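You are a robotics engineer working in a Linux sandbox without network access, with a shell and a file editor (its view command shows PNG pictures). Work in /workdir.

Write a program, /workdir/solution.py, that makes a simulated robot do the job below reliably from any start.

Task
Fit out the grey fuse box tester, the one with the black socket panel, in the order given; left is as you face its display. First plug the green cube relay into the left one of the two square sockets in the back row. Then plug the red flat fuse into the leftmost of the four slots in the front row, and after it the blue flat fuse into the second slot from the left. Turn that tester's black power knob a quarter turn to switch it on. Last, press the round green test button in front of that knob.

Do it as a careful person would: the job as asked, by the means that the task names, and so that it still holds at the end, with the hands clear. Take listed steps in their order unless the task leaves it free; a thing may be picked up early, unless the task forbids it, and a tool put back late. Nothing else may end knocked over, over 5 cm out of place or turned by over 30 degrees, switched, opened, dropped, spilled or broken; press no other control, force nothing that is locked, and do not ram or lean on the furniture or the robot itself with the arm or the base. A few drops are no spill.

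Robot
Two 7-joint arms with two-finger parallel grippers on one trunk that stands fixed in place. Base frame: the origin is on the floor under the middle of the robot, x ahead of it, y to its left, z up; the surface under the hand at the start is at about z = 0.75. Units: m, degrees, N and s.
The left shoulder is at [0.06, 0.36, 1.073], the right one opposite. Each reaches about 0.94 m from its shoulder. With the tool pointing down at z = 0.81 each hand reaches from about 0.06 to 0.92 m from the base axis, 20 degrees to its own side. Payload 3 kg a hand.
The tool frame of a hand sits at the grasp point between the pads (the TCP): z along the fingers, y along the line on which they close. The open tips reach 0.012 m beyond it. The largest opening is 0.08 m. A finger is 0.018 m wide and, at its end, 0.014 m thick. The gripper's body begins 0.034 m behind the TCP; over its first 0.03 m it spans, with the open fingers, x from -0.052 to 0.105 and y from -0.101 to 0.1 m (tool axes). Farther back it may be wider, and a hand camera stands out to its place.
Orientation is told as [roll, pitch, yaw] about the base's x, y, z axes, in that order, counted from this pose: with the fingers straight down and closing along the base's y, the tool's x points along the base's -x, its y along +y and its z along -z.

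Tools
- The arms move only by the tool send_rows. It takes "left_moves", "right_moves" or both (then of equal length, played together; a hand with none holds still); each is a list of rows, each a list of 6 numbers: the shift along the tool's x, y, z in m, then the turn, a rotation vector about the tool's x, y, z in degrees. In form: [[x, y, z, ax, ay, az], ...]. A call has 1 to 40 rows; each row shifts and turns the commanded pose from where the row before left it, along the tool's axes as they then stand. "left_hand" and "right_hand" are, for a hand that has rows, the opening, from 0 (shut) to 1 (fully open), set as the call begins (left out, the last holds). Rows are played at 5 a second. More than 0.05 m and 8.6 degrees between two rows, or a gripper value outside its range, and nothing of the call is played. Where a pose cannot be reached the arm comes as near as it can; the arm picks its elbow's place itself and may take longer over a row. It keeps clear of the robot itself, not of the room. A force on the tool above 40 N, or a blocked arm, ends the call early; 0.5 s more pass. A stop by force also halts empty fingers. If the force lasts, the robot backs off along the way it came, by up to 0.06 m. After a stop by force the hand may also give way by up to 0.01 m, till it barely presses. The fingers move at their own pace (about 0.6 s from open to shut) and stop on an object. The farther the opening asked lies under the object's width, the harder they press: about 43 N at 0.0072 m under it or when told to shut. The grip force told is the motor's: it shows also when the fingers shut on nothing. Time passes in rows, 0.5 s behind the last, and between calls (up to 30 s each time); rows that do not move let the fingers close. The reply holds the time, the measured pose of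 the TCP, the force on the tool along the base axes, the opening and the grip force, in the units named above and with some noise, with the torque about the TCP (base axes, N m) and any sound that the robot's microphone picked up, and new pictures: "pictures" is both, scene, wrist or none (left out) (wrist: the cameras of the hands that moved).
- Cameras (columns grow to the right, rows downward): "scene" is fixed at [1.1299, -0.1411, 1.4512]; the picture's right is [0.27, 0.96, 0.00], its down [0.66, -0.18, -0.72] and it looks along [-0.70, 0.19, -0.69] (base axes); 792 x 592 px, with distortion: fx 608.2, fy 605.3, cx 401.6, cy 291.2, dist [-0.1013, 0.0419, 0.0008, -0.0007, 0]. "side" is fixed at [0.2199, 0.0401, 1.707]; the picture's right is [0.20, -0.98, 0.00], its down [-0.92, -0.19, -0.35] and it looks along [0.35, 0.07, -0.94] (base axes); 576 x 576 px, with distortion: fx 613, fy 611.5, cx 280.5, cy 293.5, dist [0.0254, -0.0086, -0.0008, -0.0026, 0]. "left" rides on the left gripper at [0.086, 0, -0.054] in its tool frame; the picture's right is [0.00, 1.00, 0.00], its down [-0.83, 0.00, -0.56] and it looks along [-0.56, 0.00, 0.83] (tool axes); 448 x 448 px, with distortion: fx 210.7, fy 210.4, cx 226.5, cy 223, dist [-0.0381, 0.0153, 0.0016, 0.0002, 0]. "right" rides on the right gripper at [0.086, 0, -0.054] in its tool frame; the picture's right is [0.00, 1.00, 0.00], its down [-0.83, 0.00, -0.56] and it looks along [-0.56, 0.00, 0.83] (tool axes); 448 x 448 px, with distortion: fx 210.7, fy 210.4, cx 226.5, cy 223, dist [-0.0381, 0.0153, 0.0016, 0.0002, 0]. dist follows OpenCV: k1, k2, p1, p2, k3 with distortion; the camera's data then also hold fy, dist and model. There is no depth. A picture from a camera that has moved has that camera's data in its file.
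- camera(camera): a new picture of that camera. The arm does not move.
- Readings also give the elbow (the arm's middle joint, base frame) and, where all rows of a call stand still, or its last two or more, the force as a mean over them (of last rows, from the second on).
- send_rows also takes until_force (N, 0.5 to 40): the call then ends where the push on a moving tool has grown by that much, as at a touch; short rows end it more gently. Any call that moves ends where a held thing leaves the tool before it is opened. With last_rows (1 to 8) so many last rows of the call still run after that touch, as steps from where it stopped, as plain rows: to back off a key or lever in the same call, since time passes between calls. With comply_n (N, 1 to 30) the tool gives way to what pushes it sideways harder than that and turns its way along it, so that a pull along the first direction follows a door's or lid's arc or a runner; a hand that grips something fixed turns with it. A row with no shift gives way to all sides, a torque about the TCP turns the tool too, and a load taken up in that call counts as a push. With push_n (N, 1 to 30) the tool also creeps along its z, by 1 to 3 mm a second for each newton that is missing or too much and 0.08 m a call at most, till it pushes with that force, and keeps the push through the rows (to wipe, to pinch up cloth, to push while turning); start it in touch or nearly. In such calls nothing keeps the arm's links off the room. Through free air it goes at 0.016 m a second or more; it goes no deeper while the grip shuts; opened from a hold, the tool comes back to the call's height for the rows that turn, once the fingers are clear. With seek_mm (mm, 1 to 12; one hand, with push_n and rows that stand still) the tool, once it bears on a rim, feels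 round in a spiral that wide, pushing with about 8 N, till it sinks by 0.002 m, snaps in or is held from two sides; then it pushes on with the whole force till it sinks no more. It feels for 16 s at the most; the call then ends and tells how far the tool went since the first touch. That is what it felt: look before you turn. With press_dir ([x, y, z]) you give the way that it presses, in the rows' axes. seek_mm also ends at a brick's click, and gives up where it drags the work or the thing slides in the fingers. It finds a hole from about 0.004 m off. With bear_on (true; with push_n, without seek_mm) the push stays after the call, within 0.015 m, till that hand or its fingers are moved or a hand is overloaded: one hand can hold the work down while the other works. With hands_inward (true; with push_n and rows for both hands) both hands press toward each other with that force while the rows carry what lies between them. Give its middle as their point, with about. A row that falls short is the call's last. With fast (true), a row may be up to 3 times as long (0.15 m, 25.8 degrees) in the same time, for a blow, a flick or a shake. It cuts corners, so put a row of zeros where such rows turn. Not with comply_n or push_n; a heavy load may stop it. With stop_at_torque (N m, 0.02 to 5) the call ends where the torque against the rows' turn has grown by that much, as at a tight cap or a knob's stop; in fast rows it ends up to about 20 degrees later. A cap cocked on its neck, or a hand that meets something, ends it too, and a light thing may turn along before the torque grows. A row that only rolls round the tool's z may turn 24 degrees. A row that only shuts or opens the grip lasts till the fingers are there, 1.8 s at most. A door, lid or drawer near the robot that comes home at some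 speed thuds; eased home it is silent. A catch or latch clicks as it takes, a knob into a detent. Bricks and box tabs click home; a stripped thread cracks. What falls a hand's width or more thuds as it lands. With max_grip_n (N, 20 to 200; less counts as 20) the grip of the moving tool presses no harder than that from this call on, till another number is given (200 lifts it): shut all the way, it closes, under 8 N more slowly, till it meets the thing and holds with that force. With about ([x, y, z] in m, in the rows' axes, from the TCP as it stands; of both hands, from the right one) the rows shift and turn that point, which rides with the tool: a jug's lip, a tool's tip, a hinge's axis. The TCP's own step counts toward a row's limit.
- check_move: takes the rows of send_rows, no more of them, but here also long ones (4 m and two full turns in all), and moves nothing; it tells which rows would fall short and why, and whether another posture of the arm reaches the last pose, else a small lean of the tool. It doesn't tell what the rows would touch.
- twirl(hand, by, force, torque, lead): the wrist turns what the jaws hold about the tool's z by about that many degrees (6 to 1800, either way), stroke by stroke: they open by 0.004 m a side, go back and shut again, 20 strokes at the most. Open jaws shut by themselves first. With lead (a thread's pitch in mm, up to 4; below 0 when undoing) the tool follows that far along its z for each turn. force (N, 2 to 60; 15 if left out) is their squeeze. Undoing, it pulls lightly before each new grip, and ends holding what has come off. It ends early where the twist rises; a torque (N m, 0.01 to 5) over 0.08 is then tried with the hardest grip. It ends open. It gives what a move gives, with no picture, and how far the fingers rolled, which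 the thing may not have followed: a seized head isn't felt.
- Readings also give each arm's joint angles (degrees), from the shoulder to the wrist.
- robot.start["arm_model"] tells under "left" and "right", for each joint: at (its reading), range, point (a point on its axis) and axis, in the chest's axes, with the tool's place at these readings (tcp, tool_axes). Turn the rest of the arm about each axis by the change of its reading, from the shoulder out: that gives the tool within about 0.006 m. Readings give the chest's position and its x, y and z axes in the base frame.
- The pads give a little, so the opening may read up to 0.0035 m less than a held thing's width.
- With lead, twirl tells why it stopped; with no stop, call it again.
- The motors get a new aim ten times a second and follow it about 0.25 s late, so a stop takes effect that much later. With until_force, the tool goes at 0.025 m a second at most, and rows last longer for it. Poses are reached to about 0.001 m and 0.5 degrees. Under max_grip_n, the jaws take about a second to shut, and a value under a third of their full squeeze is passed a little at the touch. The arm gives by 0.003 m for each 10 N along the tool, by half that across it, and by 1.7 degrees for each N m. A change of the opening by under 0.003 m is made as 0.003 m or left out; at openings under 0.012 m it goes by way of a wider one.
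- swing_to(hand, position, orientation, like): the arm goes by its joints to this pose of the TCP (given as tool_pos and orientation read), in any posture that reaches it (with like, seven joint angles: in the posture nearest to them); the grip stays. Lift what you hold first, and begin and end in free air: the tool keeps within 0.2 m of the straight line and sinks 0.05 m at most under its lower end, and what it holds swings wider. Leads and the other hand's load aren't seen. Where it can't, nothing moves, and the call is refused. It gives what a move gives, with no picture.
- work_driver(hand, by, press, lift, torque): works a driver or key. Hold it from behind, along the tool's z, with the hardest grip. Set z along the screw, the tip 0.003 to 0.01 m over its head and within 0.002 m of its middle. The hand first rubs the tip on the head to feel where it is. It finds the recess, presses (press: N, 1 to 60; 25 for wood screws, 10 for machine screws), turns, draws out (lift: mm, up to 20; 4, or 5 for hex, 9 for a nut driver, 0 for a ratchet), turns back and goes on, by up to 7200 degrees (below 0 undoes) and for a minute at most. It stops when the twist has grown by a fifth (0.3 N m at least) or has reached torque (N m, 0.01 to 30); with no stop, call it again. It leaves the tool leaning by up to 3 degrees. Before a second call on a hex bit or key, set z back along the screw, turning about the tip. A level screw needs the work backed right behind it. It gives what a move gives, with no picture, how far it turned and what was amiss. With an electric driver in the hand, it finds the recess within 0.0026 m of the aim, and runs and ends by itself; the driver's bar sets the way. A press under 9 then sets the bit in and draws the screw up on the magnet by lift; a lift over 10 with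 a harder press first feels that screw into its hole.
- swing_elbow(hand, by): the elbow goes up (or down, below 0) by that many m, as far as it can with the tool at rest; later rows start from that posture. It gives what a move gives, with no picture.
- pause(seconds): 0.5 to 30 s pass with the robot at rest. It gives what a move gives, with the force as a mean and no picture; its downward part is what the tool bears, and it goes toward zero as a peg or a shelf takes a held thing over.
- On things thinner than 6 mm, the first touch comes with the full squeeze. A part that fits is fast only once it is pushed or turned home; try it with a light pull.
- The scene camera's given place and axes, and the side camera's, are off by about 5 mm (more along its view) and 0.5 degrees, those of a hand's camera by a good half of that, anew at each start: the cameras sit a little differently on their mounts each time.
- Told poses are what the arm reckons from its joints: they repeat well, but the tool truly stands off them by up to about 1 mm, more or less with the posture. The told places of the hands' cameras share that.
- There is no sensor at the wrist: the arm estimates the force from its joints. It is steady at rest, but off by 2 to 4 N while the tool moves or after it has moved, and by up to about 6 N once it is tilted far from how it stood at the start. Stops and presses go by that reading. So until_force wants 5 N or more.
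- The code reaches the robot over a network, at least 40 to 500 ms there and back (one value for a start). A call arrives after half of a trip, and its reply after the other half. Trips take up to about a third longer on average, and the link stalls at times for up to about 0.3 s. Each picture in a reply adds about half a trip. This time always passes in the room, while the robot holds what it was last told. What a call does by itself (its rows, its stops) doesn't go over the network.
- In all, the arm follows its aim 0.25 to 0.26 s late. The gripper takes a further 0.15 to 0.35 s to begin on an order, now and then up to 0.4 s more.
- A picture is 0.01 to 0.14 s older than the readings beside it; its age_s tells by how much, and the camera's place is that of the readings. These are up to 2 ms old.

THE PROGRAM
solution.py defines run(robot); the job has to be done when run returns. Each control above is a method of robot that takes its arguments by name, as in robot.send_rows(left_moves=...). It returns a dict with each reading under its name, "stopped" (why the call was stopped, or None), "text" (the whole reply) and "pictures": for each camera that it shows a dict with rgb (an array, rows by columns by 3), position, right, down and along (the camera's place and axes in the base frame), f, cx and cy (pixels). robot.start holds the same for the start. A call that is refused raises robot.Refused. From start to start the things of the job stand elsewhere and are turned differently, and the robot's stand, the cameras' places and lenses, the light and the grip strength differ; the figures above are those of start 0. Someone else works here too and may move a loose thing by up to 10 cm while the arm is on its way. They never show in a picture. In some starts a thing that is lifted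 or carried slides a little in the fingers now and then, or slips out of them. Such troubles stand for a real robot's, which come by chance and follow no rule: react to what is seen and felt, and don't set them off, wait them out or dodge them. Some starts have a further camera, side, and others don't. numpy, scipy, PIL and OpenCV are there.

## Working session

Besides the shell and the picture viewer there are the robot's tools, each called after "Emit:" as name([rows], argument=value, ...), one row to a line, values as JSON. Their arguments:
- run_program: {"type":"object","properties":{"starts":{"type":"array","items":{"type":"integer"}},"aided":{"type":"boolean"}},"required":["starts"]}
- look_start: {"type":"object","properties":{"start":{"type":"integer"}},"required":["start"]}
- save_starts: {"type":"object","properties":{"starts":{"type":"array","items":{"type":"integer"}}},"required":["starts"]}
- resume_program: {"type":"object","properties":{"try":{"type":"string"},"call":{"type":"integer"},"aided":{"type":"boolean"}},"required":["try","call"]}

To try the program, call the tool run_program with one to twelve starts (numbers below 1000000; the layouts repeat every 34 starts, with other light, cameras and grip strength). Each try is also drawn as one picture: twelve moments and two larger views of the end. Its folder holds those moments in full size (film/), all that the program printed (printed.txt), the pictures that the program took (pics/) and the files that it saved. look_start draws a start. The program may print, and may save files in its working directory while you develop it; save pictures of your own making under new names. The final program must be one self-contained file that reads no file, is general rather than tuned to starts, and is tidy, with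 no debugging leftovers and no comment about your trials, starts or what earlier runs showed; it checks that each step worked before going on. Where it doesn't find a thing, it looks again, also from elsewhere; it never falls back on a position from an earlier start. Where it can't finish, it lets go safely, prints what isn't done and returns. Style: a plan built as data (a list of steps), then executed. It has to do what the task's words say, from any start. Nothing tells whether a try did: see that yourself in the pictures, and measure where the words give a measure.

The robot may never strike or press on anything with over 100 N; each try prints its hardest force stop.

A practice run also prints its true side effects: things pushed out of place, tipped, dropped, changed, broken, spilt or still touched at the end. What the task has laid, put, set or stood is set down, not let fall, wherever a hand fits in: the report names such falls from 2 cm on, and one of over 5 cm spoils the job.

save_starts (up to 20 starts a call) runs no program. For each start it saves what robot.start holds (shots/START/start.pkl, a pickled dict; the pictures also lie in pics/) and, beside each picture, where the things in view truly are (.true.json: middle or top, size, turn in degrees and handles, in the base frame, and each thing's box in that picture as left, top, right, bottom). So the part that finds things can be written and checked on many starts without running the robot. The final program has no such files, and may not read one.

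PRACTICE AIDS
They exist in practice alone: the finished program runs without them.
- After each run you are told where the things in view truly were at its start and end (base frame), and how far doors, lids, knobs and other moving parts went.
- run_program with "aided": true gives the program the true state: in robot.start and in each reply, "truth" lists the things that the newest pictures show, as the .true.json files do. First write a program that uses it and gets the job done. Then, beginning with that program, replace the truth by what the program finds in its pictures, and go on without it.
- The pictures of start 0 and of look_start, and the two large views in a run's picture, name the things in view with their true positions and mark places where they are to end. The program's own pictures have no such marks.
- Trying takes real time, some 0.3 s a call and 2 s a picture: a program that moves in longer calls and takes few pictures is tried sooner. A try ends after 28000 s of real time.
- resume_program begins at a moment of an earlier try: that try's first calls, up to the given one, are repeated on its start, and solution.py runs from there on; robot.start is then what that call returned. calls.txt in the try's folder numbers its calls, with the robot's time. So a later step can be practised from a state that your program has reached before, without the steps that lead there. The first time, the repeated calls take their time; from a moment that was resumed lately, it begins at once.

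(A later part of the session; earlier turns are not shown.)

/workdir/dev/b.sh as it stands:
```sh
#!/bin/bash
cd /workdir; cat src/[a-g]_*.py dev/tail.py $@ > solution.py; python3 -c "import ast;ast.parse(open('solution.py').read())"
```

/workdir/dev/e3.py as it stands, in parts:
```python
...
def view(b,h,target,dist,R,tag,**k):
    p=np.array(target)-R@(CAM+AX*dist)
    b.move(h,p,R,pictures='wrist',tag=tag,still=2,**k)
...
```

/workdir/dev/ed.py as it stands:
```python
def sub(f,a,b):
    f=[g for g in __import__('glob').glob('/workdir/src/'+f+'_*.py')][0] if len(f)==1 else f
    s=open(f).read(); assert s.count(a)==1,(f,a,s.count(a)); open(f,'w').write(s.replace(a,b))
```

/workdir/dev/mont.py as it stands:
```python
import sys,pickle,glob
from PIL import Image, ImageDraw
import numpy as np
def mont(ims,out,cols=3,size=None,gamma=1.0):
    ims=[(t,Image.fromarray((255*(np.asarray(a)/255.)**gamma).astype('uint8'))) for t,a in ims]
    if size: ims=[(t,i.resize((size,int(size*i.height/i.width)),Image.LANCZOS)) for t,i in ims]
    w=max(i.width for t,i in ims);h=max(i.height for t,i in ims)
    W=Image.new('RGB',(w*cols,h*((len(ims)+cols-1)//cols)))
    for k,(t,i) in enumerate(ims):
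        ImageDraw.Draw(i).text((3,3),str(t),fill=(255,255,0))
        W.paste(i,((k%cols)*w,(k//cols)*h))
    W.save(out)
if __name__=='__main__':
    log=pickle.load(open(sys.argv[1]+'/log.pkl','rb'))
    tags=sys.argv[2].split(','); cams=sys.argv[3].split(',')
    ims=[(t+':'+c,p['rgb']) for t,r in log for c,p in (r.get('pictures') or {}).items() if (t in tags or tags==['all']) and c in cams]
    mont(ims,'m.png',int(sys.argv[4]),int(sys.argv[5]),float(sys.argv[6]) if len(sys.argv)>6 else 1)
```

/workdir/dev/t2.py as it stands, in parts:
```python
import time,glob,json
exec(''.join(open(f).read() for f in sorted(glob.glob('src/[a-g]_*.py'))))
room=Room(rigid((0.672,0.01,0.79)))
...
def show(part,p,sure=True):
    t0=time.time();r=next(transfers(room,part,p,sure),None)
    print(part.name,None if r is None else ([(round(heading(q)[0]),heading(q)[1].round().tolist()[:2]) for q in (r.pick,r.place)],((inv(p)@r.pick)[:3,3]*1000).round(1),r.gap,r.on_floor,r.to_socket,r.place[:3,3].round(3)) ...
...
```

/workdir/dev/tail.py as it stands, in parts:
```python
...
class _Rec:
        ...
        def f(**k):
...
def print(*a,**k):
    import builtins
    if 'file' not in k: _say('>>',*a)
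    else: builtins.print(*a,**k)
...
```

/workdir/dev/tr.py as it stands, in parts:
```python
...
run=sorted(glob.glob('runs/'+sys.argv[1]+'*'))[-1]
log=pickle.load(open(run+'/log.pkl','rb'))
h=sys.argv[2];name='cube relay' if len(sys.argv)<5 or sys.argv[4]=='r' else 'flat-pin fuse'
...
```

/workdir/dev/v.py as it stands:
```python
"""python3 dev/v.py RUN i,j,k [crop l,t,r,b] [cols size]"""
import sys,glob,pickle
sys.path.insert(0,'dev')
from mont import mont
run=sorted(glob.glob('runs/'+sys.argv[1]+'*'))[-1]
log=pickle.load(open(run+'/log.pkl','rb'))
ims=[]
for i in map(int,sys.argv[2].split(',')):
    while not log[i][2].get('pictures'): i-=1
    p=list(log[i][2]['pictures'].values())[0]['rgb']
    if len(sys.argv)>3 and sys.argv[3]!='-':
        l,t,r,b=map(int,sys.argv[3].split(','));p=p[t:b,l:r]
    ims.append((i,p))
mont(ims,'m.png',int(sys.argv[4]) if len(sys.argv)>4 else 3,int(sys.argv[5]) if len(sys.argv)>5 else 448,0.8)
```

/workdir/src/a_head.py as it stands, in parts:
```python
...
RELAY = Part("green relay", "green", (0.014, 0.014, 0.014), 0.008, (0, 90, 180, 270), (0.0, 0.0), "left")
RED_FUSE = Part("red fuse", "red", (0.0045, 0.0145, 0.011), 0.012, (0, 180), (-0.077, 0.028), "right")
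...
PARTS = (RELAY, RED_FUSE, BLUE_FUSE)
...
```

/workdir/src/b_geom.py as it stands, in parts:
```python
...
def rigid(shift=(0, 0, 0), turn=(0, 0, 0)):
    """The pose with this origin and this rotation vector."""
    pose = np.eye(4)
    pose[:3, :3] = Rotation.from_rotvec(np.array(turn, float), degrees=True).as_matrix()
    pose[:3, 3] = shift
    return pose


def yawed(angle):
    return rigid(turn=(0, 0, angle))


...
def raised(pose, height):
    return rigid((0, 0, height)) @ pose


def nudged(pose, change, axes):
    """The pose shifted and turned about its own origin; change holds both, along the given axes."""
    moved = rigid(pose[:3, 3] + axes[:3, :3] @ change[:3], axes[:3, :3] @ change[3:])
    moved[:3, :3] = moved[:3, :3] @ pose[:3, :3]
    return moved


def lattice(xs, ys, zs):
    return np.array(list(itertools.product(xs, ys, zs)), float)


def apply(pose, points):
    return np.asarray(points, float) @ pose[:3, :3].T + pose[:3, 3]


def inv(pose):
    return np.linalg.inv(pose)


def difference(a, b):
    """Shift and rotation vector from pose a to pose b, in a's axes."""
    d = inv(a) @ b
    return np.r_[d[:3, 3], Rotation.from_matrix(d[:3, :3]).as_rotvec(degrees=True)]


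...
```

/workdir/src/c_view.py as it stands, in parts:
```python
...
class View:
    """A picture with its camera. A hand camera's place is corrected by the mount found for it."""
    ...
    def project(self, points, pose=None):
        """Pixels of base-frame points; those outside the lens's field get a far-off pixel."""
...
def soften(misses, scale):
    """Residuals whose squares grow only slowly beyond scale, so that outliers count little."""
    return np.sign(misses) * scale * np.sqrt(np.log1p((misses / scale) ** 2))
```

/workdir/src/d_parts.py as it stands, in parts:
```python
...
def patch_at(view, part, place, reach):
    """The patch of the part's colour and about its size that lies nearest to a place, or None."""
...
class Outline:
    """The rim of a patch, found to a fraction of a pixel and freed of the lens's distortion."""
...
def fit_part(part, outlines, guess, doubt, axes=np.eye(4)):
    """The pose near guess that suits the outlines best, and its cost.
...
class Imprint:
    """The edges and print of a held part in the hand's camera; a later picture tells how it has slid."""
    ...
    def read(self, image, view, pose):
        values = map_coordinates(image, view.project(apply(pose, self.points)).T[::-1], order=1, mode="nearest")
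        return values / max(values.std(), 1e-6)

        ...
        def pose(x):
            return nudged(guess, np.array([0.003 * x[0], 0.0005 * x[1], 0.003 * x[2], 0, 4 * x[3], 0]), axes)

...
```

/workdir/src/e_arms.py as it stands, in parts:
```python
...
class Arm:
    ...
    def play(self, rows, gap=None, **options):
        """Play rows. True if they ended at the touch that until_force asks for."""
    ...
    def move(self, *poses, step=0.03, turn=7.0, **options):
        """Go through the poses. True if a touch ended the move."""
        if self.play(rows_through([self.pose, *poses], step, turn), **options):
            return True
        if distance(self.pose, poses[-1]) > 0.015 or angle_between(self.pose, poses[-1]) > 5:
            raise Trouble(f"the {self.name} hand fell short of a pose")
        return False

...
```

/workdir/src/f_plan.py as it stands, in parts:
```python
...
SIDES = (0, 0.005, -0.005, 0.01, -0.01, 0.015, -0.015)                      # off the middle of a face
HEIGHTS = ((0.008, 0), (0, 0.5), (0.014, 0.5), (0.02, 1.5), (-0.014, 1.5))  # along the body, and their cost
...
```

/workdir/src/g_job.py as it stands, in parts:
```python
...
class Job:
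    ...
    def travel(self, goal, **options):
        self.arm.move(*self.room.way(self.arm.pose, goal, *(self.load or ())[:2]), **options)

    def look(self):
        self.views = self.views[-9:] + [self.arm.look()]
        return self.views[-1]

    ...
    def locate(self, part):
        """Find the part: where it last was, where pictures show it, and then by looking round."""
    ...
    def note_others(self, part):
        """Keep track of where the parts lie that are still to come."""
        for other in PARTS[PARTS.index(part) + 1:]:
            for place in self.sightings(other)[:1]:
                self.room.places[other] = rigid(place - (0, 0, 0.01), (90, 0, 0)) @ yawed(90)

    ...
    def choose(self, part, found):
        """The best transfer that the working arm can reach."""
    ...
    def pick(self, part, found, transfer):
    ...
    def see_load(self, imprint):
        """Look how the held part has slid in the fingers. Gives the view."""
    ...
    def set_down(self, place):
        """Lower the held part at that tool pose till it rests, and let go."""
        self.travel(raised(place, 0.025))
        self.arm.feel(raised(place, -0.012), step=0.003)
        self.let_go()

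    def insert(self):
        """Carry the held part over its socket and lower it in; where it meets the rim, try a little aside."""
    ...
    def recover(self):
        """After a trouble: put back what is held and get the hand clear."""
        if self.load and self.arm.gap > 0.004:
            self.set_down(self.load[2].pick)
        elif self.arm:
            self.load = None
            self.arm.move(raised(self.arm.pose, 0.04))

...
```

```bash
cd /workdir; python3 - <<'E'
import sys; sys.path.insert(0,'dev')
from ed import sub
sub('f',"SIDES = (0, 0.005, -0.005, 0.01, -0.01, 0.015, -0.015)                      # off","SIDES = (0, 0.006, -0.006, 0.0115, -0.0115, 0.015, -0.015)                  # off")
sub('f',"itertools.product(SIDES if part is RELAY else (0,), HEIGHTS)","itertools.product(SIDES, HEIGHTS)")
E
cat > dev/t3.py <<'E'
exec(open('dev/t2.py').read().split('import itertools')[0])
print('upended')
for a in range(0,180,20): show(RED_FUSE,room.tester@rigid((-.272,.033,-0.029))@yawed(a)@rigid(turn=(0,180,0)))
print('on side')
for a in range(0,360,45): show(RED_FUSE,room.tester@rigid((-.272,.033,-0.0255))@yawed(a)@rigid(turn=(90,0,0)))
E
python3 dev/t3.py
cat > dev/x_slide.py <<'E'
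def _gather(s):
    part=RED_FUSE
    for n in range(14):
        try:
            found=s.locate(part); s.note_others(part); tr=s.choose(part,found); s.pick(part,found,tr)
            if not tr.to_socket:
                s.set_down(tr.place); continue
            im=Imprint(part,s.look(),s.arm.pose@s.load[1])
            s.travel(raised(tr.place,0.03))
            for k in range(3):
                s.arm.play([[0.0]*6]); s.see_load(im)
                s.arm.move(raised(tr.place,0.06),raised(tr.place,0.03),step=0.01)
            s.set_down(tr.pick)
        except Trouble as t:
            print(t); s.recover()
PLAN=[PLAN[0],('gather',_gather,())]
E
dev/b.sh dev/x_slide.py
```

```text
green relay ([(-54, [0.0, 0.0]), (0, [0.0, 0.0])], array([15.,  0.,  8.]), 0.044, False, True, array([0.657, 0.01 , 0.82 ])) 1.2
green relay ([(-76, [0.0, 0.0]), (0, [0.0, 0.0])], array([ 0., -0.,  8.]), 0.044, False, True, array([0.672, 0.01 , 0.82 ])) 1.3
green relay ([(-24, [0.0, 0.0]), (0, [0.0, 0.0])], array([-0., -6.,  8.]), 0.036000000000000004, False, True, array([0.666, 0.01 , 0.82 ])) 1.3
green relay ([(45, [0.0, 0.0]), (0, [0.0, 0.0])], array([-0.,  0.,  8.]), 0.044, False, True, array([0.672, 0.01 , 0.82 ])) 2.1
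green relay ([(-45, [-0.0, -10.0]), (0, [-0.0, -10.0])], array([ 0., 15., 20.]), 0.036000000000000004, False, True, array([0.657, 0.01 , 0.832])) 1.0
green relay ([(-45, [0.0, -20.0]), (0, [-0.0, -20.0])], array([ 0. , 11.5,  8. ]), 0.044, False, True, array([0.661, 0.01 , 0.82 ])) 1.0
green relay ([(0, [0.0, 50.0]), (0, [0.0, -40.0])], array([-11.5,   0. ,   8. ]), 0.044, False, True, array([0.661, 0.01 , 0.82 ])) 0.6
green relay ([(90, [0.0, 50.0]), (0, [0.0, -40.0])], array([-1.4,  0. , 14. ]), 0.044, True, True, array([0.671, 0.01 , 0.826])) 0.7
green relay ([(180, [0.0, 50.0]), (0, [0.0, -40.0])], array([-1.4,  0. , 14. ]), 0.044, True, True, array([0.671, 0.01 , 0.826])) 0.7
green relay ([(90, [0.0, 0.0]), (0, [0.0, -0.0])], array([0., 0., 8.]), 0.044, False, False, array([0.394, 0.1  , 0.764])) 0.6
green relay ([(90, [-0.0, 50.0]), (0, [-0.0, -40.0])], array([ 0. , 11.5, -1.4]), 0.044, True, False, array([0.401, 0.1  , 0.776])) 1.1
red fuse ([(-90, [0.0, 50.0]), (0, [0.0, -40.0])], array([-10.9,   0. ,   8. ]), 0.045, True, True, array([0.584, 0.038, 0.821])) 0.3
red fuse ([(-45, [0.0, 50.0]), (0, [0.0, -40.0])], array([-10.9,   0. ,   8. ]), 0.045, True, True, array([0.584, 0.038, 0.821])) 0.3
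red fuse ([(0, [0.0, 50.0]), (0, [0.0, -40.0])], array([-10.9,   0. ,   8. ]), 0.045, True, True, array([0.584, 0.038, 0.821])) 0.3
red fuse ([(45, [-0.0, 50.0]), (0, [-0.0, -40.0])], array([-10.9,   0. ,   8. ]), 0.045, True, True, array([0.584, 0.038, 0.821])) 0.3
red fuse ([(90, [0.0, 50.0]), (0, [0.0, -40.0])], array([-10.9,   0. ,   8. ]), 0.045, True, True, array([0.584, 0.038, 0.821])) 0.3
red fuse ([(135, [0.0, 50.0]), (0, [-0.0, -40.0])], array([-10.9,  -0. ,   8. ]), 0.045, True, True, array([0.584, 0.038, 0.821])) 0.3
red fuse ([(180, [0.0, 50.0]), (0, [0.0, -40.0])], array([-10.9,   0. ,   8. ]), 0.045, True, True, array([0.584, 0.038, 0.821])) 0.3
red fuse ([(225, [-0.0, 50.0]), (0, [0.0, -40.0])], array([-10.9,   0. ,   8. ]), 0.045, True, True, array([0.584, 0.038, 0.821])) 0.3
red fuse ([(-90, [-0.0, 50.0]), (-90, [0.0, -40.0])], array([0. , 0.9, 8. ]), 0.025, True, True, array([0.595, 0.039, 0.821])) 0.4
red fuse ([(-90, [0.0, 50.0]), (0, [0.0, -40.0])], array([-10.9,   0. ,   8. ]), 0.045, True, True, array([0.584, 0.038, 0.821])) 0.3
red fuse ([(10, [0.0, 0.0]), (0, [0.0, 0.0])], array([-9.3, -1. , -5.8]), np.float64(0.043134416537862284), False, False, array([ 0.402, -0.014,  0.764])) 0.6
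red fuse ([(10, [0.0, 0.0]), (0, [0.0, 0.0])], array([-9.3, -1. , -5.8]), np.float64(0.04313441653786226), False, False, array([0.402, 0.016, 0.764])) 0.6
red fuse ([(10, [0.0, 0.0]), (0, [0.0, 0.0])], array([-9.3, -1. , -5.8]), np.float64(0.04313441653786226), False, False, array([0.402, 0.016, 0.764])) 0.6
upended
red fuse ([(10, [0.0, 0.0]), (0, [0.0, 0.0])], array([ 0. , -0. , -5.3]), np.float64(0.03612225843635641), False, False, array([0.402, 0.04 , 0.766])) 1.0
red fuse ([(10, [0.0, 0.0]), (0, [0.0, 0.0])], array([ 0. , -0. , -5.3]), np.float64(0.03612225843635641), False, False, array([0.402, 0.04 , 0.766])) 1.1
red fuse ([(30, [0.0, 0.0]), (0, [0.0, 0.0])], array([ 0. ,  0. , -5.3]), np.float64(0.03612225843635641), False, False, array([0.402, 0.04 , 0.766])) 1.1
red fuse ([(-20, [0.0, 0.0]), (0, [0.0, 0.0])], array([ 0. ,  0. , -5.3]), np.float64(0.018640117641365632), False, False, array([0.402, 0.04 , 0.766])) 1.1
red fuse ([(0, [0.0, 0.0]), (0, [0.0, 0.0])], array([ 0. ,  0. , -5.3]), np.float64(0.018640117641365604), False, False, array([0.402, 0.04 , 0.766])) 1.1
red fuse ([(10, [0.0, 0.0]), (0, [0.0, 0.0])], array([ 0. ,  0. , -5.3]), np.float64(0.015000000000000015), False, False, array([0.402, 0.04 , 0.766])) 1.1
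red fuse ([(20, [0.0, 0.0]), (0, [0.0, 0.0])], array([ 0. ,  0. , -5.3]), np.float64(0.018640117641365604), False, False, array([0.402, 0.04 , 0.766])) 1.1
red fuse ([(40, [0.0, 0.0]), (0, [0.0, 0.0])], array([-0. , -0. , -5.3]), np.float64(0.01864011764136555), False, False, array([0.402, 0.04 , 0.766])) 1.1
red fuse ([(-10, [0.0, 0.0]), (0, [0.0, 0.0])], array([ 0. ,  0. , -5.3]), np.float64(0.03612225843635641), False, False, array([0.402, 0.04 , 0.766])) 1.1
on side
red fuse ([(-90, [-0.0, 50.0]), (-90, [0.0, -40.0])], array([0. , 0.9, 8. ]), 0.025, True, True, array([0.595, 0.039, 0.821])) 0.4
red fuse ([(-45, [-0.0, 50.0]), (-90, [-0.0, -40.0])], array([0. , 0.9, 8. ]), 0.025, True, True, array([0.595, 0.039, 0.821])) 0.5
red fuse ([(0, [-0.0, 50.0]), (-90, [0.0, -40.0])], array([0. , 0.9, 8. ]), 0.025, True, True, array([0.595, 0.039, 0.821])) 0.5
red fuse ([(45, [-0.0, 50.0]), (-90, [-0.0, -40.0])], array([0. , 0.9, 8. ]), 0.025, True, True, array([0.595, 0.039, 0.821])) 0.4
red fuse ([(90, [-0.0, 50.0]), (-90, [0.0, -40.0])], array([0. , 0.9, 8. ]), 0.025, True, True, array([0.595, 0.039, 0.821])) 0.4
red fuse ([(135, [-0.0, 50.0]), (-90, [-0.0, -40.0])], array([0. , 0.9, 8. ]), 0.025, True, True, array([0.595, 0.039, 0.821])) 0.4
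red fuse ([(0, [0.0, -40.0]), (90, [0.0, 50.0])], array([ 0. , 11.5,  8. ]), 0.025, False, True, array([0.595, 0.049, 0.821])) 0.5
red fuse ([(45, [0.0, -40.0]), (90, [0.0, 50.0])], array([ 0. , 11.5,  8. ]), 0.025, False, True, array([0.595, 0.049, 0.821])) 0.5
```

Emit:
run_program(starts=[3], aided=true)

```text
start 3: the program ran to its end; ended at 492 s after 333 calls; force stops 5, the hardest at 53 N; side effects: none; picture: runs/017_start3/film.png
truly, at the start (base frame, m): cube relay middle [0.52, 0.214, 0.768], turned -69.0 degrees; fuse box tester horn relay socket top [0.722, 0.06, 0.79], turned -90.0 degrees; flat-pin fuse middle [0.45, 0.033, 0.754], turned 180.0 degrees; fuse box tester ten-amp slot top [0.645, 0.088, 0.79], turned -90.0 degrees; flat-pin fuse middle [0.45, -0.087, 0.754], turned 180.0 degrees; fuse box tester fifteen-amp slot top [0.645, 0.033, 0.79], turned -90.0 degrees; fuse box tester power switch middle [0.74, -0.165, 0.793], turned to 0.0 degrees (shut 0.0, open 90.0); fuse box tester test button middle [0.645, -0.165, 0.786], slid to -0.0 (shut 0.0, open 0.005); wire bundle middle [0.62, -0.43, 0.758], turned 179.0 degrees; flat-pin fuse middle [0.704, -0.348, 0.754], turned -104.0 degrees; flat-pin fuse middle [0.705, -0.286, 0.754], turned -74.0 degrees; wire bundle middle [0.62, -0.48, 0.758], turned -179.0 degrees; flat-pin fuse middle [0.754, -0.338, 0.754], turned -76.0 degrees; flat-pin fuse middle [0.755, -0.302, 0.754], turned -106.0 degrees; wire bundle middle [0.62, -0.53, 0.758], turned -179.0 degrees
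truly, at the end (base frame, m): cube relay middle [0.52, 0.214, 0.768], turned -69.0 degrees; fuse box tester horn relay socket top [0.722, 0.06, 0.79], turned -90.0 degrees; flat-pin fuse middle [0.69, 0.088, 0.801], turned 94.0 degrees; fuse box tester ten-amp slot top [0.645, 0.088, 0.79], turned -90.0 degrees; flat-pin fuse middle [0.45, -0.087, 0.754], turned 180.0 degrees; fuse box tester fifteen-amp slot top [0.645, 0.033, 0.79], turned -90.0 degrees; fuse box tester power switch middle [0.74, -0.165, 0.793], turned to 0.0 degrees (shut 0.0, open 90.0); fuse box tester test button middle [0.645, -0.165, 0.786], slid to -0.0 (shut 0.0, open 0.005); taping machine winding ring middle [0.51, -0.701, 0.834], turned to -0.0 degrees (shut 0.0, open 360.0); taping machine hood middle [0.511, -0.751, 0.873], turned to -0.0 degrees (shut 0.0, open 85.0); continuity tester test button middle [0.645, 0.535, 0.791], slid to -0.0 (shut 0.0, open 0.005); taping machine carriage middle [0.566, -0.701, 0.825], slid to 0.0 (shut 0.0, open 0.098); wire bundle middle [0.62, -0.48, 0.758], turned -179.0 degrees; wire bundle middle [0.62, -0.43, 0.758], turned 179.0 degrees; wire bundle middle [0.62, -0.53, 0.758], turned -179.0 degrees; continuity tester power switch middle [0.74, 0.535, 0.798], turned to 0.0 degrees (shut 0.0, open 90.0)
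truly, parts that move: fuse box tester power switch turns from 0 (shut) to 90 (open) degrees: 0 at the start, 0 to 0 on the way, 0 at the end; fuse box tester test button slides from 0 (shut) to 5 (open) mm: -0 at the start, -0 to -0 on the way, -0 at the end; continuity tester test button slides from 0 (shut) to 5 (open) mm: -0 at the start, -0 to -0 on the way, -0 at the end; continuity tester power switch turns from 0 (shut) to 90 (open) degrees: 0 at the start, 0 to 0 on the way, 0 at the end; fuse box tester twenty-amp contact slides from 0 (shut) to 2 (open) mm: -0 at the start, -0 to -0 on the way, -0 at the end; fuse box tester fifteen-amp contact slides from 0 (shut) to 2 (open) mm: -0 at the start, -0 to -0 on the way, -0 at the end; fuse box tester thirty-amp contact slides from 0 (shut) to 2 (open) mm: -0 at the start, -0 to -0 on the way, -0 at the end; fuse box tester ten-amp contact slides from 0 (shut) to 2 (open) mm: -0 at the start, -0 to -0 on the way, -0 at the end
```

```bash
cd /workdir; grep -vE 'fit |tester_in|calib' $(ls -d runs/*|tail -1)/out.txt | cut -c1-210 | head -120
```

```text
>> done: find the tester
#26 examine red fuse [0.452, 0.03, 0.765] ('[0.4502, 0.026, 0.7547] z-axis [-0.01, -1.0, -0.0] y-yaw -0.6', True, 'err [0.3, -1.0, 0.7] yaw 180.0 tilt 90')
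#27 choose [(-91, [-0.0, 50.0]), (0, [-0.0, -40.0])] [-10.9, -0.0, 8.0] 0.045 True True
   #32 t44 r [0.4494, 0.0184, 0.7647] [0.4, 1.6, 1.7] 0.045 stopped in row 13 (right hand): touch 
#34 picked gap 0.0284 held [-3.2, 0.0, 13.0] err [-0.7, -0.8, -0.5] yaw 180.0 tilt 90
#38 load slid [2.6, -0.6, 0.5, 0.0, -5.8, 0.0] now err [3.1, -0.9, 0.6] yaw -90.0 tilt 0 like [0.95, 0.95]
#41 load slid [2.3, -0.7, 0.3, 0.0, -7.2, 0.0] now err [3.4, -0.9, 1.0] yaw -90.0 tilt 0 like [0.95, 0.95]
#44 load slid [2.4, -0.5, 0.4, 0.0, -7.4, 0.0] now err [3.0, -0.6, 1.4] yaw -90.0 tilt 0 like [0.94, 0.94]
   #47 t73 r [0.4503, 0.0188, 0.7654] [-0.1, 3.3, -0.6] 0.0284 stopped in row 10 (right hand): touch 
#47 let go: vs seat [-195.3, -61.0, -61.0] err [-1.0, -0.7, -3.6] yaw 179.0 tilt 90
#57 examine red fuse [0.45, 0.026, 0.752] ('[0.4508, 0.0263, 0.7547] z-axis [-0.02, -1.0, -0.0] y-yaw -1.4', True, 'err [-0.0, -0.7, 0.7] yaw 179.0 tilt 90')
#58 choose [(-91, [-0.0, 50.0]), (0, [-0.0, -40.0])] [-10.9, 0.0, 8.0] 0.045 True True
   #65 t103 r [0.4496, 0.0185, 0.7647] [0.8, 1.6, -0.1] 0.0446 stopped in row 13 (right hand): touch 
#67 picked gap 0.0284 held [-3.4, -0.0, 13.7] err [0.1, -0.3, -0.5] yaw 179.0 tilt 90
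   #69 t110 r [0.5477, 0.0554, 0.8458] [1.4, 0.5, -3.0] 0.0 stopped in row 17 (right hand): the held thing left the tool 
>> the right hand was stopped: stopped in row 17 (right hand): the held thing left the tool; the commanded pose is now the measured one
#78 examine red fuse [0.451, 0.026, 0.755] ('[0.5674, 0.0097, 0.7547] z-axis [-0.48, 0.88, 0.0] y-yaw -151.2', True, 'err [-0.8, -0.5, 0.7] yaw -151.0 tilt 90')
#79 choose [(0, [0.0, 0.0]), (0, [0.0, 0.0])] [-9.3, 2.0, -3.7] 0.047665115953677444 False False
#87 picked gap 0.0414 held [0.2, 4.2, 9.0] err [-0.4, -0.5, -0.2] yaw -151.0 tilt 90
   #89 t138 r [0.4521, 0.0256, 0.7637] [-1.2, 0.0, -0.3] 0.0414 stopped in row 11 (right hand): touch 
#89 let go: vs seat [-193.3, -57.5, -58.5] err [-0.2, -0.5, -0.3] yaw -152.0 tilt 90
#99 examine red fuse [0.452, 0.03, 0.755] ('[0.4517, 0.0303, 0.7547] z-axis [-0.49, 0.87, 0.0] y-yaw -151.0', True, 'err [-0.4, 0.0, 0.7] yaw -151.0 tilt 90')
#100 choose [(119, [0.0, 50.0]), (0, [-0.0, -40.0])] [-10.9, 0.0, 8.0] 0.045 True True
   #107 t164 r [0.4485, 0.0372, 0.7648] [-1.5, -1.9, 1.2] 0.045 stopped in row 13 (right hand): touch 
#109 picked gap 0.0284 held [-3.5, -0.0, 12.9] err [0.0, 0.2, -0.3] yaw -151.0 tilt 90
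   #111 t172 r [0.5569, 0.0664, 0.8407] [-1.6, -0.4, 0.1] 0.0 stopped in row 20 (right hand): the held thing left the tool 
>> the right hand was stopped: stopped in row 20 (right hand): the held thing left the tool; the commanded pose is now the measured one
#120 examine red fuse [0.452, 0.03, 0.755] ('[0.5699, 0.0889, 0.7547] z-axis [-0.86, -0.51, 0.0] y-yaw -59.6', True, 'err [10.1, 5.9, 0.7] yaw 121.0 tilt 90')
#121 choose [(0, [0.0, 0.0]), (0, [0.0, 0.0])] [-9.3, 0.0, 0.0] 0.04214730583671846 False False
#129 picked gap 0.0346 held [0.6, 0.0, 9.8] err [12.4, 5.4, -0.3] yaw 116.0 tilt 90
   #131 t201 r [0.452, 0.0894, 0.7644] [-2.0, -0.9, -1.1] 0.0346 stopped in row 10 (right hand): touch 
#131 let go: vs seat [-193.8, 2.1, -58.6] err [12.5, 5.4, -0.4] yaw 116.0 tilt 90
#141 examine red fuse [0.451, 0.089, 0.755] ('[0.4506, 0.0898, 0.7547] z-axis [0.89, 0.45, -0.0] y-yaw 116.7', True, 'err [0.2, 0.1, 0.7] yaw 116.0 tilt 90')
#142 choose [(27, [0.0, 50.0]), (0, [-0.0, -40.0])] [-10.9, -0.0, 8.0] 0.045 True True
   #149 t225 r [0.4573, 0.0933, 0.7648] [-1.1, -1.0, 0.0] 0.045 stopped in row 13 (right hand): touch 
#151 picked gap 0.0284 held [-3.4, -0.0, 13.3] err [-0.3, 0.3, -0.3] yaw 116.0 tilt 90
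#155 load slid [3.9, -0.2, 0.4, 0.0, 3.8, 0.0] now err [3.1, -0.7, 0.0] yaw 90.0 tilt 0 like [0.96, 0.96]
#158 load slid [3.0, -0.3, 0.8, -0.0, 2.7, 0.0] now err [2.1, -0.3, 0.5] yaw 90.0 tilt 0 like [0.95, 0.95]
#161 load slid [3.4, -0.3, 0.4, -0.0, 4.0, 0.0] now err [2.7, 0.0, 0.1] yaw 90.0 tilt 1 like [0.96, 0.96]
   #164 t250 r [0.4581, 0.0934, 0.7657] [-0.9, 0.1, -0.8] 0.0284 stopped in row 11 (right hand): touch 
#164 let go: vs seat [-193.7, 2.3, -62.1] err [0.2, -0.0, -3.5] yaw 117.0 tilt 90
#174 examine red fuse [0.452, 0.09, 0.751] ('[0.4514, 0.0899, 0.7547] z-axis [0.89, 0.46, -0.0] y-yaw 117.7', True, 'err [0.0, 0.1, 0.7] yaw 117.0 tilt 90')
#175 choose [(28, [0.0, 50.0]), (0, [-0.0, -40.0])] [-10.9, 0.0, 8.0] 0.045 True True
   #181 t278 r [0.4588, 0.093, 0.7648] [-1.2, -0.1, -0.8] 0.045 stopped in row 13 (right hand): touch 
#183 picked gap 0.0284 held [-3.8, -0.0, 13.0] err [-0.5, 0.2, -0.4] yaw 117.0 tilt 90
#187 load slid [4.8, -0.8, -0.3, -0.0, 5.0, 0.0] now err [2.0, -0.3, 0.2] yaw 90.0 tilt 2 like [0.94, 0.95]
#190 load slid [5.0, -0.7, -0.6, -0.0, 5.5, 0.0] now err [2.6, -0.3, 0.3] yaw 90.0 tilt 3 like [0.94, 0.94]
#193 load slid [4.4, -0.3, -0.3, -0.0, 6.3, 0.0] now err [1.5, -0.2, 0.1] yaw 89.0 tilt 3 like [0.94, 0.94]
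   #196 t304 r [0.4593, 0.0942, 0.7671] [-0.3, -0.2, -0.6] 0.0284 stopped in row 11 (right hand): touch 
#196 let go: vs seat [-192.6, 2.9, -61.7] err [0.3, -0.6, -2.9] yaw 118.0 tilt 90
#206 examine red fuse [0.453, 0.09, 0.751] ('[0.4526, 0.0906, 0.7547] z-axis [0.88, 0.47, -0.0] y-yaw 118.2', True, 'err [0.3, -0.3, 0.7] yaw 118.0 tilt 90')
#207 choose [(28, [0.0, 50.0]), (0, [-0.0, -40.0])] [-10.9, 0.0, 8.0] 0.045 True True
   #213 t329 r [0.4594, 0.0951, 0.7647] [-1.2, -2.7, -0.5] 0.045 stopped in row 13 (right hand): touch 
#215 picked gap 0.0284 held [-2.8, -0.0, 13.6] err [-0.3, 0.4, -0.4] yaw 118.0 tilt 90
#219 load slid [2.5, -0.6, 0.6, -0.0, 4.3, -0.0] now err [2.1, -1.0, -0.2] yaw 90.0 tilt 0 like [0.97, 0.97]
#222 load slid [2.9, -0.3, 0.6, -0.0, 4.4, -0.0] now err [2.5, -0.2, 0.7] yaw 90.0 tilt 1 like [0.97, 0.97]
#225 load slid [3.1, -0.9, 0.6, -0.0, 4.2, -0.0] now err [2.3, -0.4, 0.6] yaw 90.0 tilt 1 like [0.97, 0.97]
   #228 t354 r [0.4596, 0.0941, 0.7654] [0.0, -0.8, -2.5] 0.0284 stopped in row 11 (right hand): touch 
#228 let go: vs seat [-192.2, 2.1, -61.8] err [0.7, -0.4, -3.2] yaw 119.0 tilt 90
#238 examine red fuse [0.453, 0.089, 0.751] ('[0.4523, 0.0899, 0.7547] z-axis [0.87, 0.49, 0.0] y-yaw 119.3', True, 'err [0.0, -0.0, 0.7] yaw 119.0 tilt 90')
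#239 choose [(29, [0.0, 50.0]), (0, [0.0, -40.0])] [-10.9, -0.0, 8.0] 0.045 True True
   #246 t381 r [0.4589, 0.095, 0.7648] [-1.4, -1.5, -1.0] 0.0446 stopped in row 13 (right hand): touch 
#248 picked gap 0.0284 held [-3.1, 0.0, 13.4] err [0.5, 0.0, -0.4] yaw 119.0 tilt 90
#252 load slid [3.4, -0.3, 0.3, 0.0, 5.1, -0.0] now err [2.9, -0.3, 1.0] yaw 90.0 tilt 0 like [0.97, 0.97]
#255 load slid [2.9, -0.0, 0.3, 0.0, 5.5, 0.0] now err [1.5, -0.2, 0.8] yaw 90.0 tilt 0 like [0.96, 0.96]
#258 load slid [2.9, -0.2, 0.6, -0.0, 5.2, 0.0] now err [1.7, -0.3, 0.2] yaw 90.0 tilt 0 like [0.97, 0.97]
   #259 t400 r [0.6345, 0.0877, 0.8526] [-0.1, 1.6, -1.0] 0.0 stopped in row 8 (right hand): the held thing left the tool 
>> the right hand was stopped: stopped in row 8 (right hand): the held thing left the tool; the commanded pose is now the measured one
#264 examine red fuse [0.452, 0.09, 0.755] None
#272 examine red fuse [0.6, -0.442, 0.765] None
   #278 t422 r [0.5896, -0.5333, 0.87] [0.5, 0.7, 0.1] 0.0796 stopped in row 5 (right hand): the force on the tool passed its limit at 43 N (the readings are from after the 
>> the right hand was stopped: stopped in row 5 (right hand): the force on the tool passed its limit at 43 N (the readings are from after the stop); the commanded pose is now the measured one
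#283 examine red fuse [0.452, 0.09, 0.755] None
#291 examine red fuse [0.586, -0.432, 0.765] None
   #297 t445 r [0.5898, -0.5347, 0.8703] [-0.4, 0.2, -1.7] 0.0796 stopped in row 6 (right hand): the force on the tool passed its limit at 53 N (the readings are from after the 
>> the right hand was stopped: stopped in row 6 (right hand): the force on the tool passed its limit at 53 N (the readings are from after the stop); the commanded pose is now the measured one
#302 examine red fuse [0.452, 0.09, 0.755] None
   #308 t460 r [0.5902, -0.535, 0.8704] [0.0, 1.3, -1.1] 0.0796 stopped in row 6 (right hand): the force on the tool passed its limit at 40 N (the readings are from after the 
>> the right hand was stopped: stopped in row 6 (right hand): the force on the tool passed its limit at 40 N (the readings are from after the stop); the commanded pose is now the measured one
#313 examine red fuse [0.452, 0.09, 0.755] None
   #319 t474 r [0.5906, -0.5343, 0.8707] [-1.3, 2.0, -0.3] 0.0796 stopped in row 6 (right hand): the force on the tool passed its limit at 41 N (the readings are from after the 
>> the right hand was stopped: stopped in row 6 (right hand): the force on the tool passed its limit at 41 N (the readings are from after the stop); the commanded pose is now the measured one
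#324 examine red fuse [0.452, 0.09, 0.755] None
   #330 t488 r [0.5839, -0.532, 0.8693] [0.6, 0.0, -1.9] 0.0796 stopped in row 6 (right hand): the force on the tool passed its limit at 40 N (the readings are from after the 
>> the right hand was stopped: stopped in row 6 (right hand): the force on the tool passed its limit at 40 N (the readings are from after the stop); the commanded pose is now the measured one
>> done: gather
```

```bash
cd /workdir; python3 dev/v.py 017 116,120,264,272,35,38 - 3 448
```

```text
(no output)
```

View /workdir/m.png

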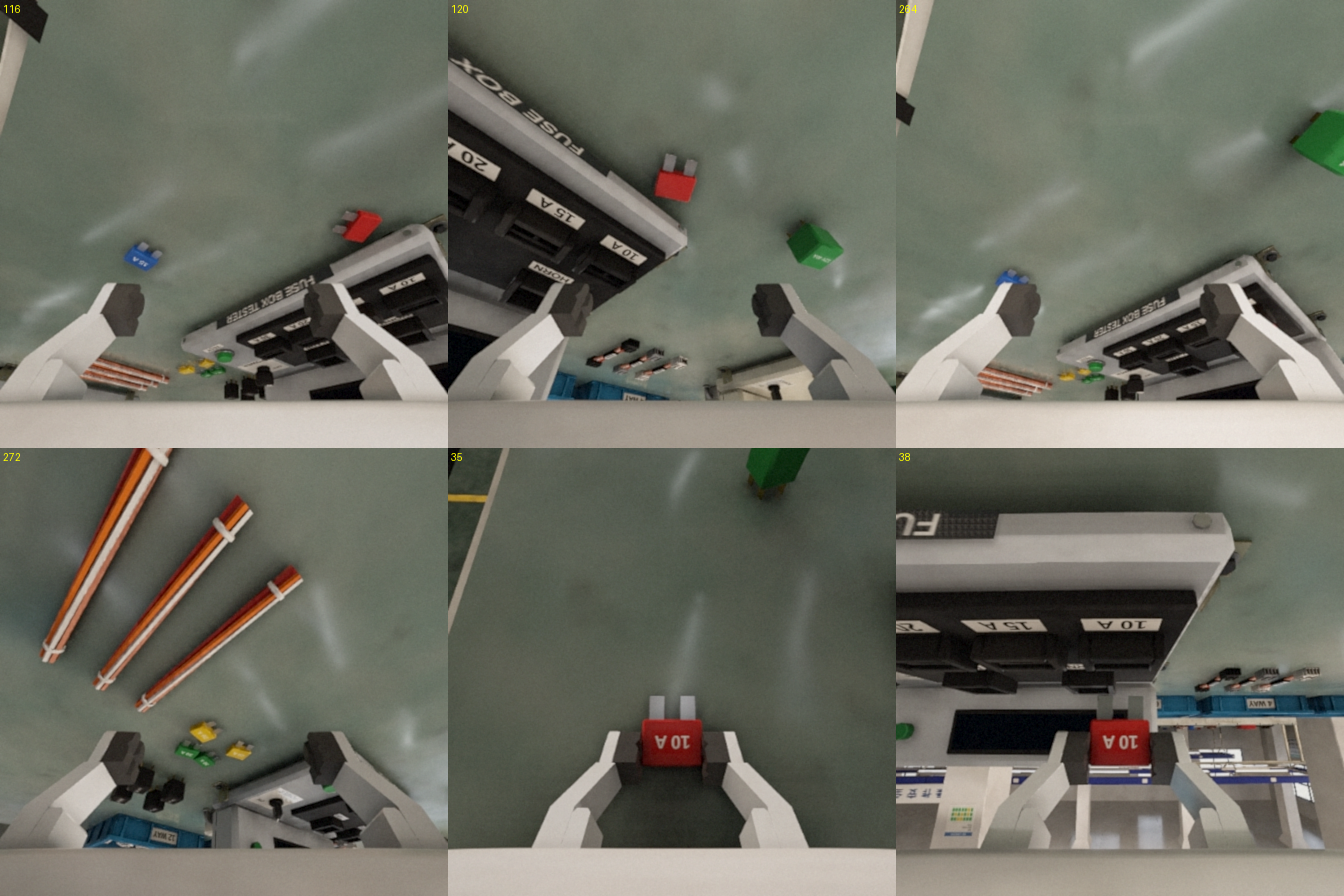

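View /workdir/start0/pics/000_scene.png

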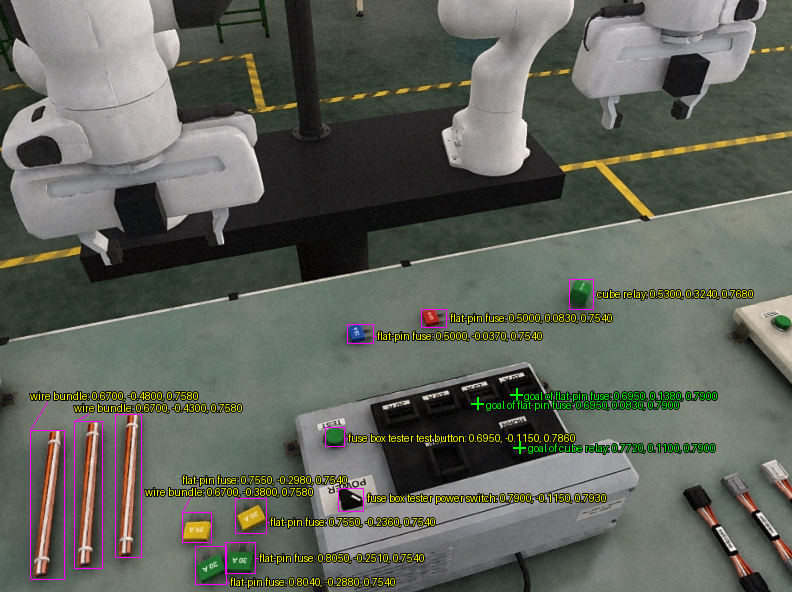

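```bash
cd /workdir; cat > dev/t4.py <<'E'
import time,glob,json,pickle,sys
exec(''.join(open(f).read() for f in sorted(glob.glob('src/[a-g]_*.py'))))
def pic(e): return list(e[2]['pictures'].values())[0]
class Im2(Imprint):
    def __init__(self,part,view,pose,margin):
        self.part=part
        camera = apply(inv(pose), view.pose[:3, 3]);faces=[]
        for axis, half in enumerate(part.half):
            if abs(camera[axis]) - half > 0.3 * np.linalg.norm(camera):
                spans = [np.arange(-h - margin, h + margin+.0001, 0.0005) for h in part.half]
                spans[axis] = [math.copysign(half, camera[axis])]
                faces.append(lattice(*spans))
        self.points = np.concatenate(faces)
        self.pattern = self.read(self.detail(view), view, pose)
    def read(self, image, view, pose):
        values = map_coordinates(image, view.project(apply(pose, self.points)).T[::-1], order=3, mode="nearest")
        return values / max(values.std(), 1e-6)
    def follow(self, view, guess, axes):
        image = self.detail(view)
        def pose(x): return nudged(guess, np.array([0.003 * x[0], 0.0005 * x[1], 0.003 * x[2], 0, 0, 0]), axes)
        def residuals(x): return np.r_[soften(self.read(image, view, pose(x - 1)) - self.pattern, 1.0), x - 1]
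        best = pose(least_squares(residuals, np.ones(3), diff_step=0.02, xtol=1e-3, ftol=1e-5, max_nfev=30).x - 1)
        return best, float(np.mean(self.read(image, view, best) * self.pattern))
class Im3(Im2):
    def detail(self,view):
        image=np.log(cv2.GaussianBlur(view.rgb.min(axis=2),(0,0),0.7)+10)
        return image - cv2.GaussianBlur(image, (0, 0), 1.5)
for run in sys.argv[1:]:
  log=pickle.load(open(glob.glob('runs/'+run+'*')[0]+'/log.pkl','rb'))
  for i,e in enumerate(log):
    if 'load' not in e[1]: continue
    name,j,held,pose,mount=e[1]['load'];part=[p for p in PARTS if p.name==name][0]
    v0=View(pic(log[j]),mount);v=View(pic(e),mount);p0=log[j][1]['pose']@held
    def tr(e,p):
        c=[t for t in e[2]['truth'] if t['name']==('cube relay' if part is RELAY else 'flat-pin fuse')]
        m=apply(p,(0,0,-part.pins/2));t=min(c,key=lambda t:np.linalg.norm(t['centre']-m));return p[:3,:3].T@(t['centre']-m)*1000,t['tilt']
    t0,t1=tr(log[j],p0),tr(e,pose@held)
    o=Outline(v,patch_at(v,part,(pose@held)[:3,3],0.025),part.colour)
    r,_=fit_part(part,[o],pose@held,(0.004,0.001,0.004,0.01,0.01,0.01),pose)
    out=[]
    for C,m in ((Im2,-0.003),(Im3,-0.003)):
        im=C(part,v0,p0,m);b,l=max((im.follow(v,g,pose) for g in (pose@held,r)),key=lambda f:f[1])
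        out.append(((difference(pose@held,b)[:3]*1000).round(1).tolist(),round(l,2)))
    print(run,i,name[:3],'true',(t1[0]-t0[0]).round(1).tolist(),t1[1],'sil',(difference(pose@held,r)[:3]*1000).round(1).tolist(),out)
E
python3 dev/t4.py 016 017
```

```text
016 39 gre true [-0.4, -0.0, 0.3] 1 sil [2.2, 0.6, -1.4] [([-1.1, 0.1, 0.2], 0.94), ([1.1, 0.1, -1.2], 0.8)]
016 92 red true [0.5, 0.3, 0.2] 0 sil [0.1, -0.5, 0.1] [([1.1, -0.6, 0.1], 0.98), ([1.3, -0.6, 0.1], 0.97)]
016 98 red true [0.1, -0.4, 0.5] 9 sil [1.0, -0.3, 0.6] [([1.4, -0.5, 0.4], 0.97), ([2.1, -0.5, 0.4], 0.95)]
016 104 red true [0.2, 0.1, 0.5] 9 sil [1.4, -0.4, 0.4] [([1.6, -0.5, 0.2], 0.96), ([2.3, -0.5, 0.2], 0.95)]
016 110 red true [0.8, -0.5, 0.5] 9 sil [2.0, -0.5, 0.4] [([2.1, -0.6, 0.1], 0.96), ([2.7, -0.6, 0.2], 0.95)]
016 116 red true [0.7, -0.5, 0.4] 10 sil [1.8, -0.5, 0.4] [([1.6, -0.6, 0.2], 0.97), ([2.2, -0.6, 0.2], 0.95)]
016 122 red true [0.4, -0.2, -0.1] 9 sil [1.6, -0.5, 0.3] [([1.8, -0.7, 0.1], 0.97), ([2.5, -0.7, 0.1], 0.95)]
017 38 red true [0.5, -0.5, 0.7] 0 sil [1.7, -0.5, -0.3] [([1.2, -0.6, -0.0], 0.98), ([1.0, -0.6, -0.1], 0.96)]
017 41 red true [0.1, -0.5, 0.2] 0 sil [1.1, -0.7, -0.5] [([1.0, -0.7, -0.3], 0.98), ([0.8, -0.7, -0.3], 0.96)]
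017 44 red true [0.7, -0.6, -0.2] 0 sil [1.1, -0.5, -0.5] [([1.2, -0.5, -0.2], 0.98), ([1.1, -0.5, -0.3], 0.96)]
017 155 red true [0.8, 0.9, 0.3] 0 sil [1.5, -0.5, 0.3] [([-7.6, -0.3, -0.2], 0.32), ([2.0, -0.0, 0.0], 0.08)]
017 158 red true [1.0, 0.4, 0.2] 0 sil [1.0, -0.4, 0.7] [([-5.2, -0.3, 0.1], 0.31), ([1.0, -0.4, 0.7], 0.01)]
017 161 red true [0.7, 0.0, 0.1] 1 sil [1.7, -0.5, 0.3] [([-5.1, -0.4, -0.3], 0.32), ([1.7, -0.5, 0.3], -0.03)]
017 187 red true [2.6, -0.2, -0.8] 2 sil [4.2, -0.6, -0.1] [([-2.7, -0.7, -0.7], 0.29), ([0.6, -0.0, 0.0], 0.03)]
017 190 red true [2.2, -0.0, -1.2] 3 sil [4.4, -0.7, -0.3] [([-2.9, -0.7, -0.9], 0.31), ([6.5, -0.7, -0.0], 0.08)]
017 193 red true [2.6, 0.2, -0.7] 3 sil [3.7, -0.4, -0.0] [([-2.5, -0.4, -0.7], 0.28), ([1.7, -0.0, -0.0], 0.1)]
017 219 red true [0.4, 0.9, 0.7] 0 sil [1.8, -0.4, 0.5] [([5.8, -0.6, -0.2], 0.33), ([1.3, -0.0, 0.0], 0.04)]
017 222 red true [0.3, 0.4, -0.2] 1 sil [1.9, 0.0, 0.5] [([-5.2, -0.0, -0.1], 0.38), ([3.1, -0.1, -0.0], 0.12)]
017 225 red true [0.7, -0.0, -0.2] 1 sil [2.0, -0.9, 0.5] [([-3.7, -0.9, -0.2], 0.37), ([1.5, 0.0, -0.2], -0.02)]
017 252 red true [0.3, -0.2, -0.2] 0 sil [1.8, -0.5, -0.0] [([-9.1, -0.4, -0.0], 0.6), ([-0.0, -0.0, -0.0], 0.03)]
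017 255 red true [1.2, -0.0, -0.1] 0 sil [1.9, -0.1, -0.0] [([-10.0, -0.0, -0.1], 0.58), ([6.0, -0.1, 0.1], 0.02)]
017 258 red true [0.9, -0.1, 0.9] 0 sil [1.8, -0.2, 0.3] [([-9.6, -0.2, 0.1], 0.57), ([1.8, -0.2, 0.3], 0.06)]
```

```bash
cd /workdir; python3 - <<'E'
s=open('dev/t4.py').read()
a=s.index("    out=[]")
s=s[:a]+'''    o0=Outline(v0,patch_at(v0,part,p0[:3,3],0.025),part.colour)
    r0,_=fit_part(part,[o0],p0,(0.004,0.001,0.004,0.01,0.01,0.01),log[j][1]['pose'])
    d0=difference(p0,r0)[:3]*1000;d=difference(pose@held,r)[:3]*1000
    print(run,i,name[:3],'true',(t1[0]-t0[0]).round(1).tolist(),t1[1],'sil0',d0.round(1).tolist(),'sil',d.round(1).tolist(),'diff',(d-d0).round(1).tolist())
'''
open('dev/t5.py','w').write(s)
E
python3 dev/t5.py 016 017
```

```text
016 39 gre true [-0.4, -0.0, 0.3] 1 sil0 [3.1, 0.5, -1.5] sil [2.2, 0.6, -1.4] diff [-1.0, 0.1, 0.1]
016 92 red true [0.5, 0.3, 0.2] 0 sil0 [-0.5, -0.0, -0.1] sil [0.1, -0.5, 0.1] diff [0.6, -0.5, 0.2]
016 98 red true [0.1, -0.4, 0.5] 9 sil0 [-0.5, -0.0, -0.1] sil [1.0, -0.3, 0.6] diff [1.5, -0.3, 0.8]
016 104 red true [0.2, 0.1, 0.5] 9 sil0 [-0.5, -0.0, -0.1] sil [1.4, -0.4, 0.4] diff [1.9, -0.3, 0.6]
016 110 red true [0.8, -0.5, 0.5] 9 sil0 [-0.5, -0.0, -0.1] sil [2.0, -0.5, 0.4] diff [2.5, -0.4, 0.5]
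016 116 red true [0.7, -0.5, 0.4] 10 sil0 [-0.5, -0.0, -0.1] sil [1.8, -0.5, 0.4] diff [2.3, -0.5, 0.6]
016 122 red true [0.4, -0.2, -0.1] 9 sil0 [-0.5, -0.0, -0.1] sil [1.6, -0.5, 0.3] diff [2.0, -0.5, 0.5]
017 38 red true [0.5, -0.5, 0.7] 0 sil0 [-0.6, -0.1, -0.0] sil [1.7, -0.5, -0.3] diff [2.3, -0.4, -0.2]
017 41 red true [0.1, -0.5, 0.2] 0 sil0 [-0.6, -0.1, -0.0] sil [1.1, -0.7, -0.5] diff [1.6, -0.6, -0.5]
017 44 red true [0.7, -0.6, -0.2] 0 sil0 [-0.6, -0.1, -0.0] sil [1.1, -0.5, -0.5] diff [1.7, -0.4, -0.4]
017 155 red true [0.8, 0.9, 0.3] 0 sil0 [0.3, -0.4, -0.1] sil [1.5, -0.5, 0.3] diff [1.2, -0.1, 0.4]
017 158 red true [1.0, 0.4, 0.2] 0 sil0 [0.3, -0.4, -0.1] sil [1.0, -0.4, 0.7] diff [0.7, -0.0, 0.7]
017 161 red true [0.7, 0.0, 0.1] 1 sil0 [0.3, -0.4, -0.1] sil [1.7, -0.5, 0.3] diff [1.4, -0.1, 0.4]
017 187 red true [2.6, -0.2, -0.8] 2 sil0 [0.0, 0.0, 0.1] sil [4.2, -0.6, -0.1] diff [4.2, -0.7, -0.2]
017 190 red true [2.2, -0.0, -1.2] 3 sil0 [0.0, 0.0, 0.1] sil [4.4, -0.7, -0.3] diff [4.4, -0.7, -0.4]
017 193 red true [2.6, 0.2, -0.7] 3 sil0 [0.0, 0.0, 0.1] sil [3.7, -0.4, -0.0] diff [3.7, -0.4, -0.1]
017 219 red true [0.4, 0.9, 0.7] 0 sil0 [-0.2, -0.0, -0.2] sil [1.8, -0.4, 0.5] diff [2.0, -0.4, 0.7]
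017 222 red true [0.3, 0.4, -0.2] 1 sil0 [-0.2, -0.0, -0.2] sil [1.9, 0.0, 0.5] diff [2.1, 0.0, 0.7]
017 225 red true [0.7, -0.0, -0.2] 1 sil0 [-0.2, -0.0, -0.2] sil [2.0, -0.9, 0.5] diff [2.1, -0.9, 0.7]
017 252 red true [0.3, -0.2, -0.2] 0 sil0 [0.3, -0.1, -0.4] sil [1.8, -0.5, -0.0] diff [1.5, -0.3, 0.4]
017 255 red true [1.2, -0.0, -0.1] 0 sil0 [0.3, -0.1, -0.4] sil [1.9, -0.1, -0.0] diff [1.6, 0.0, 0.4]
017 258 red true [0.9, -0.1, 0.9] 0 sil0 [0.3, -0.1, -0.4] sil [1.8, -0.2, 0.3] diff [1.5, -0.1, 0.7]
```

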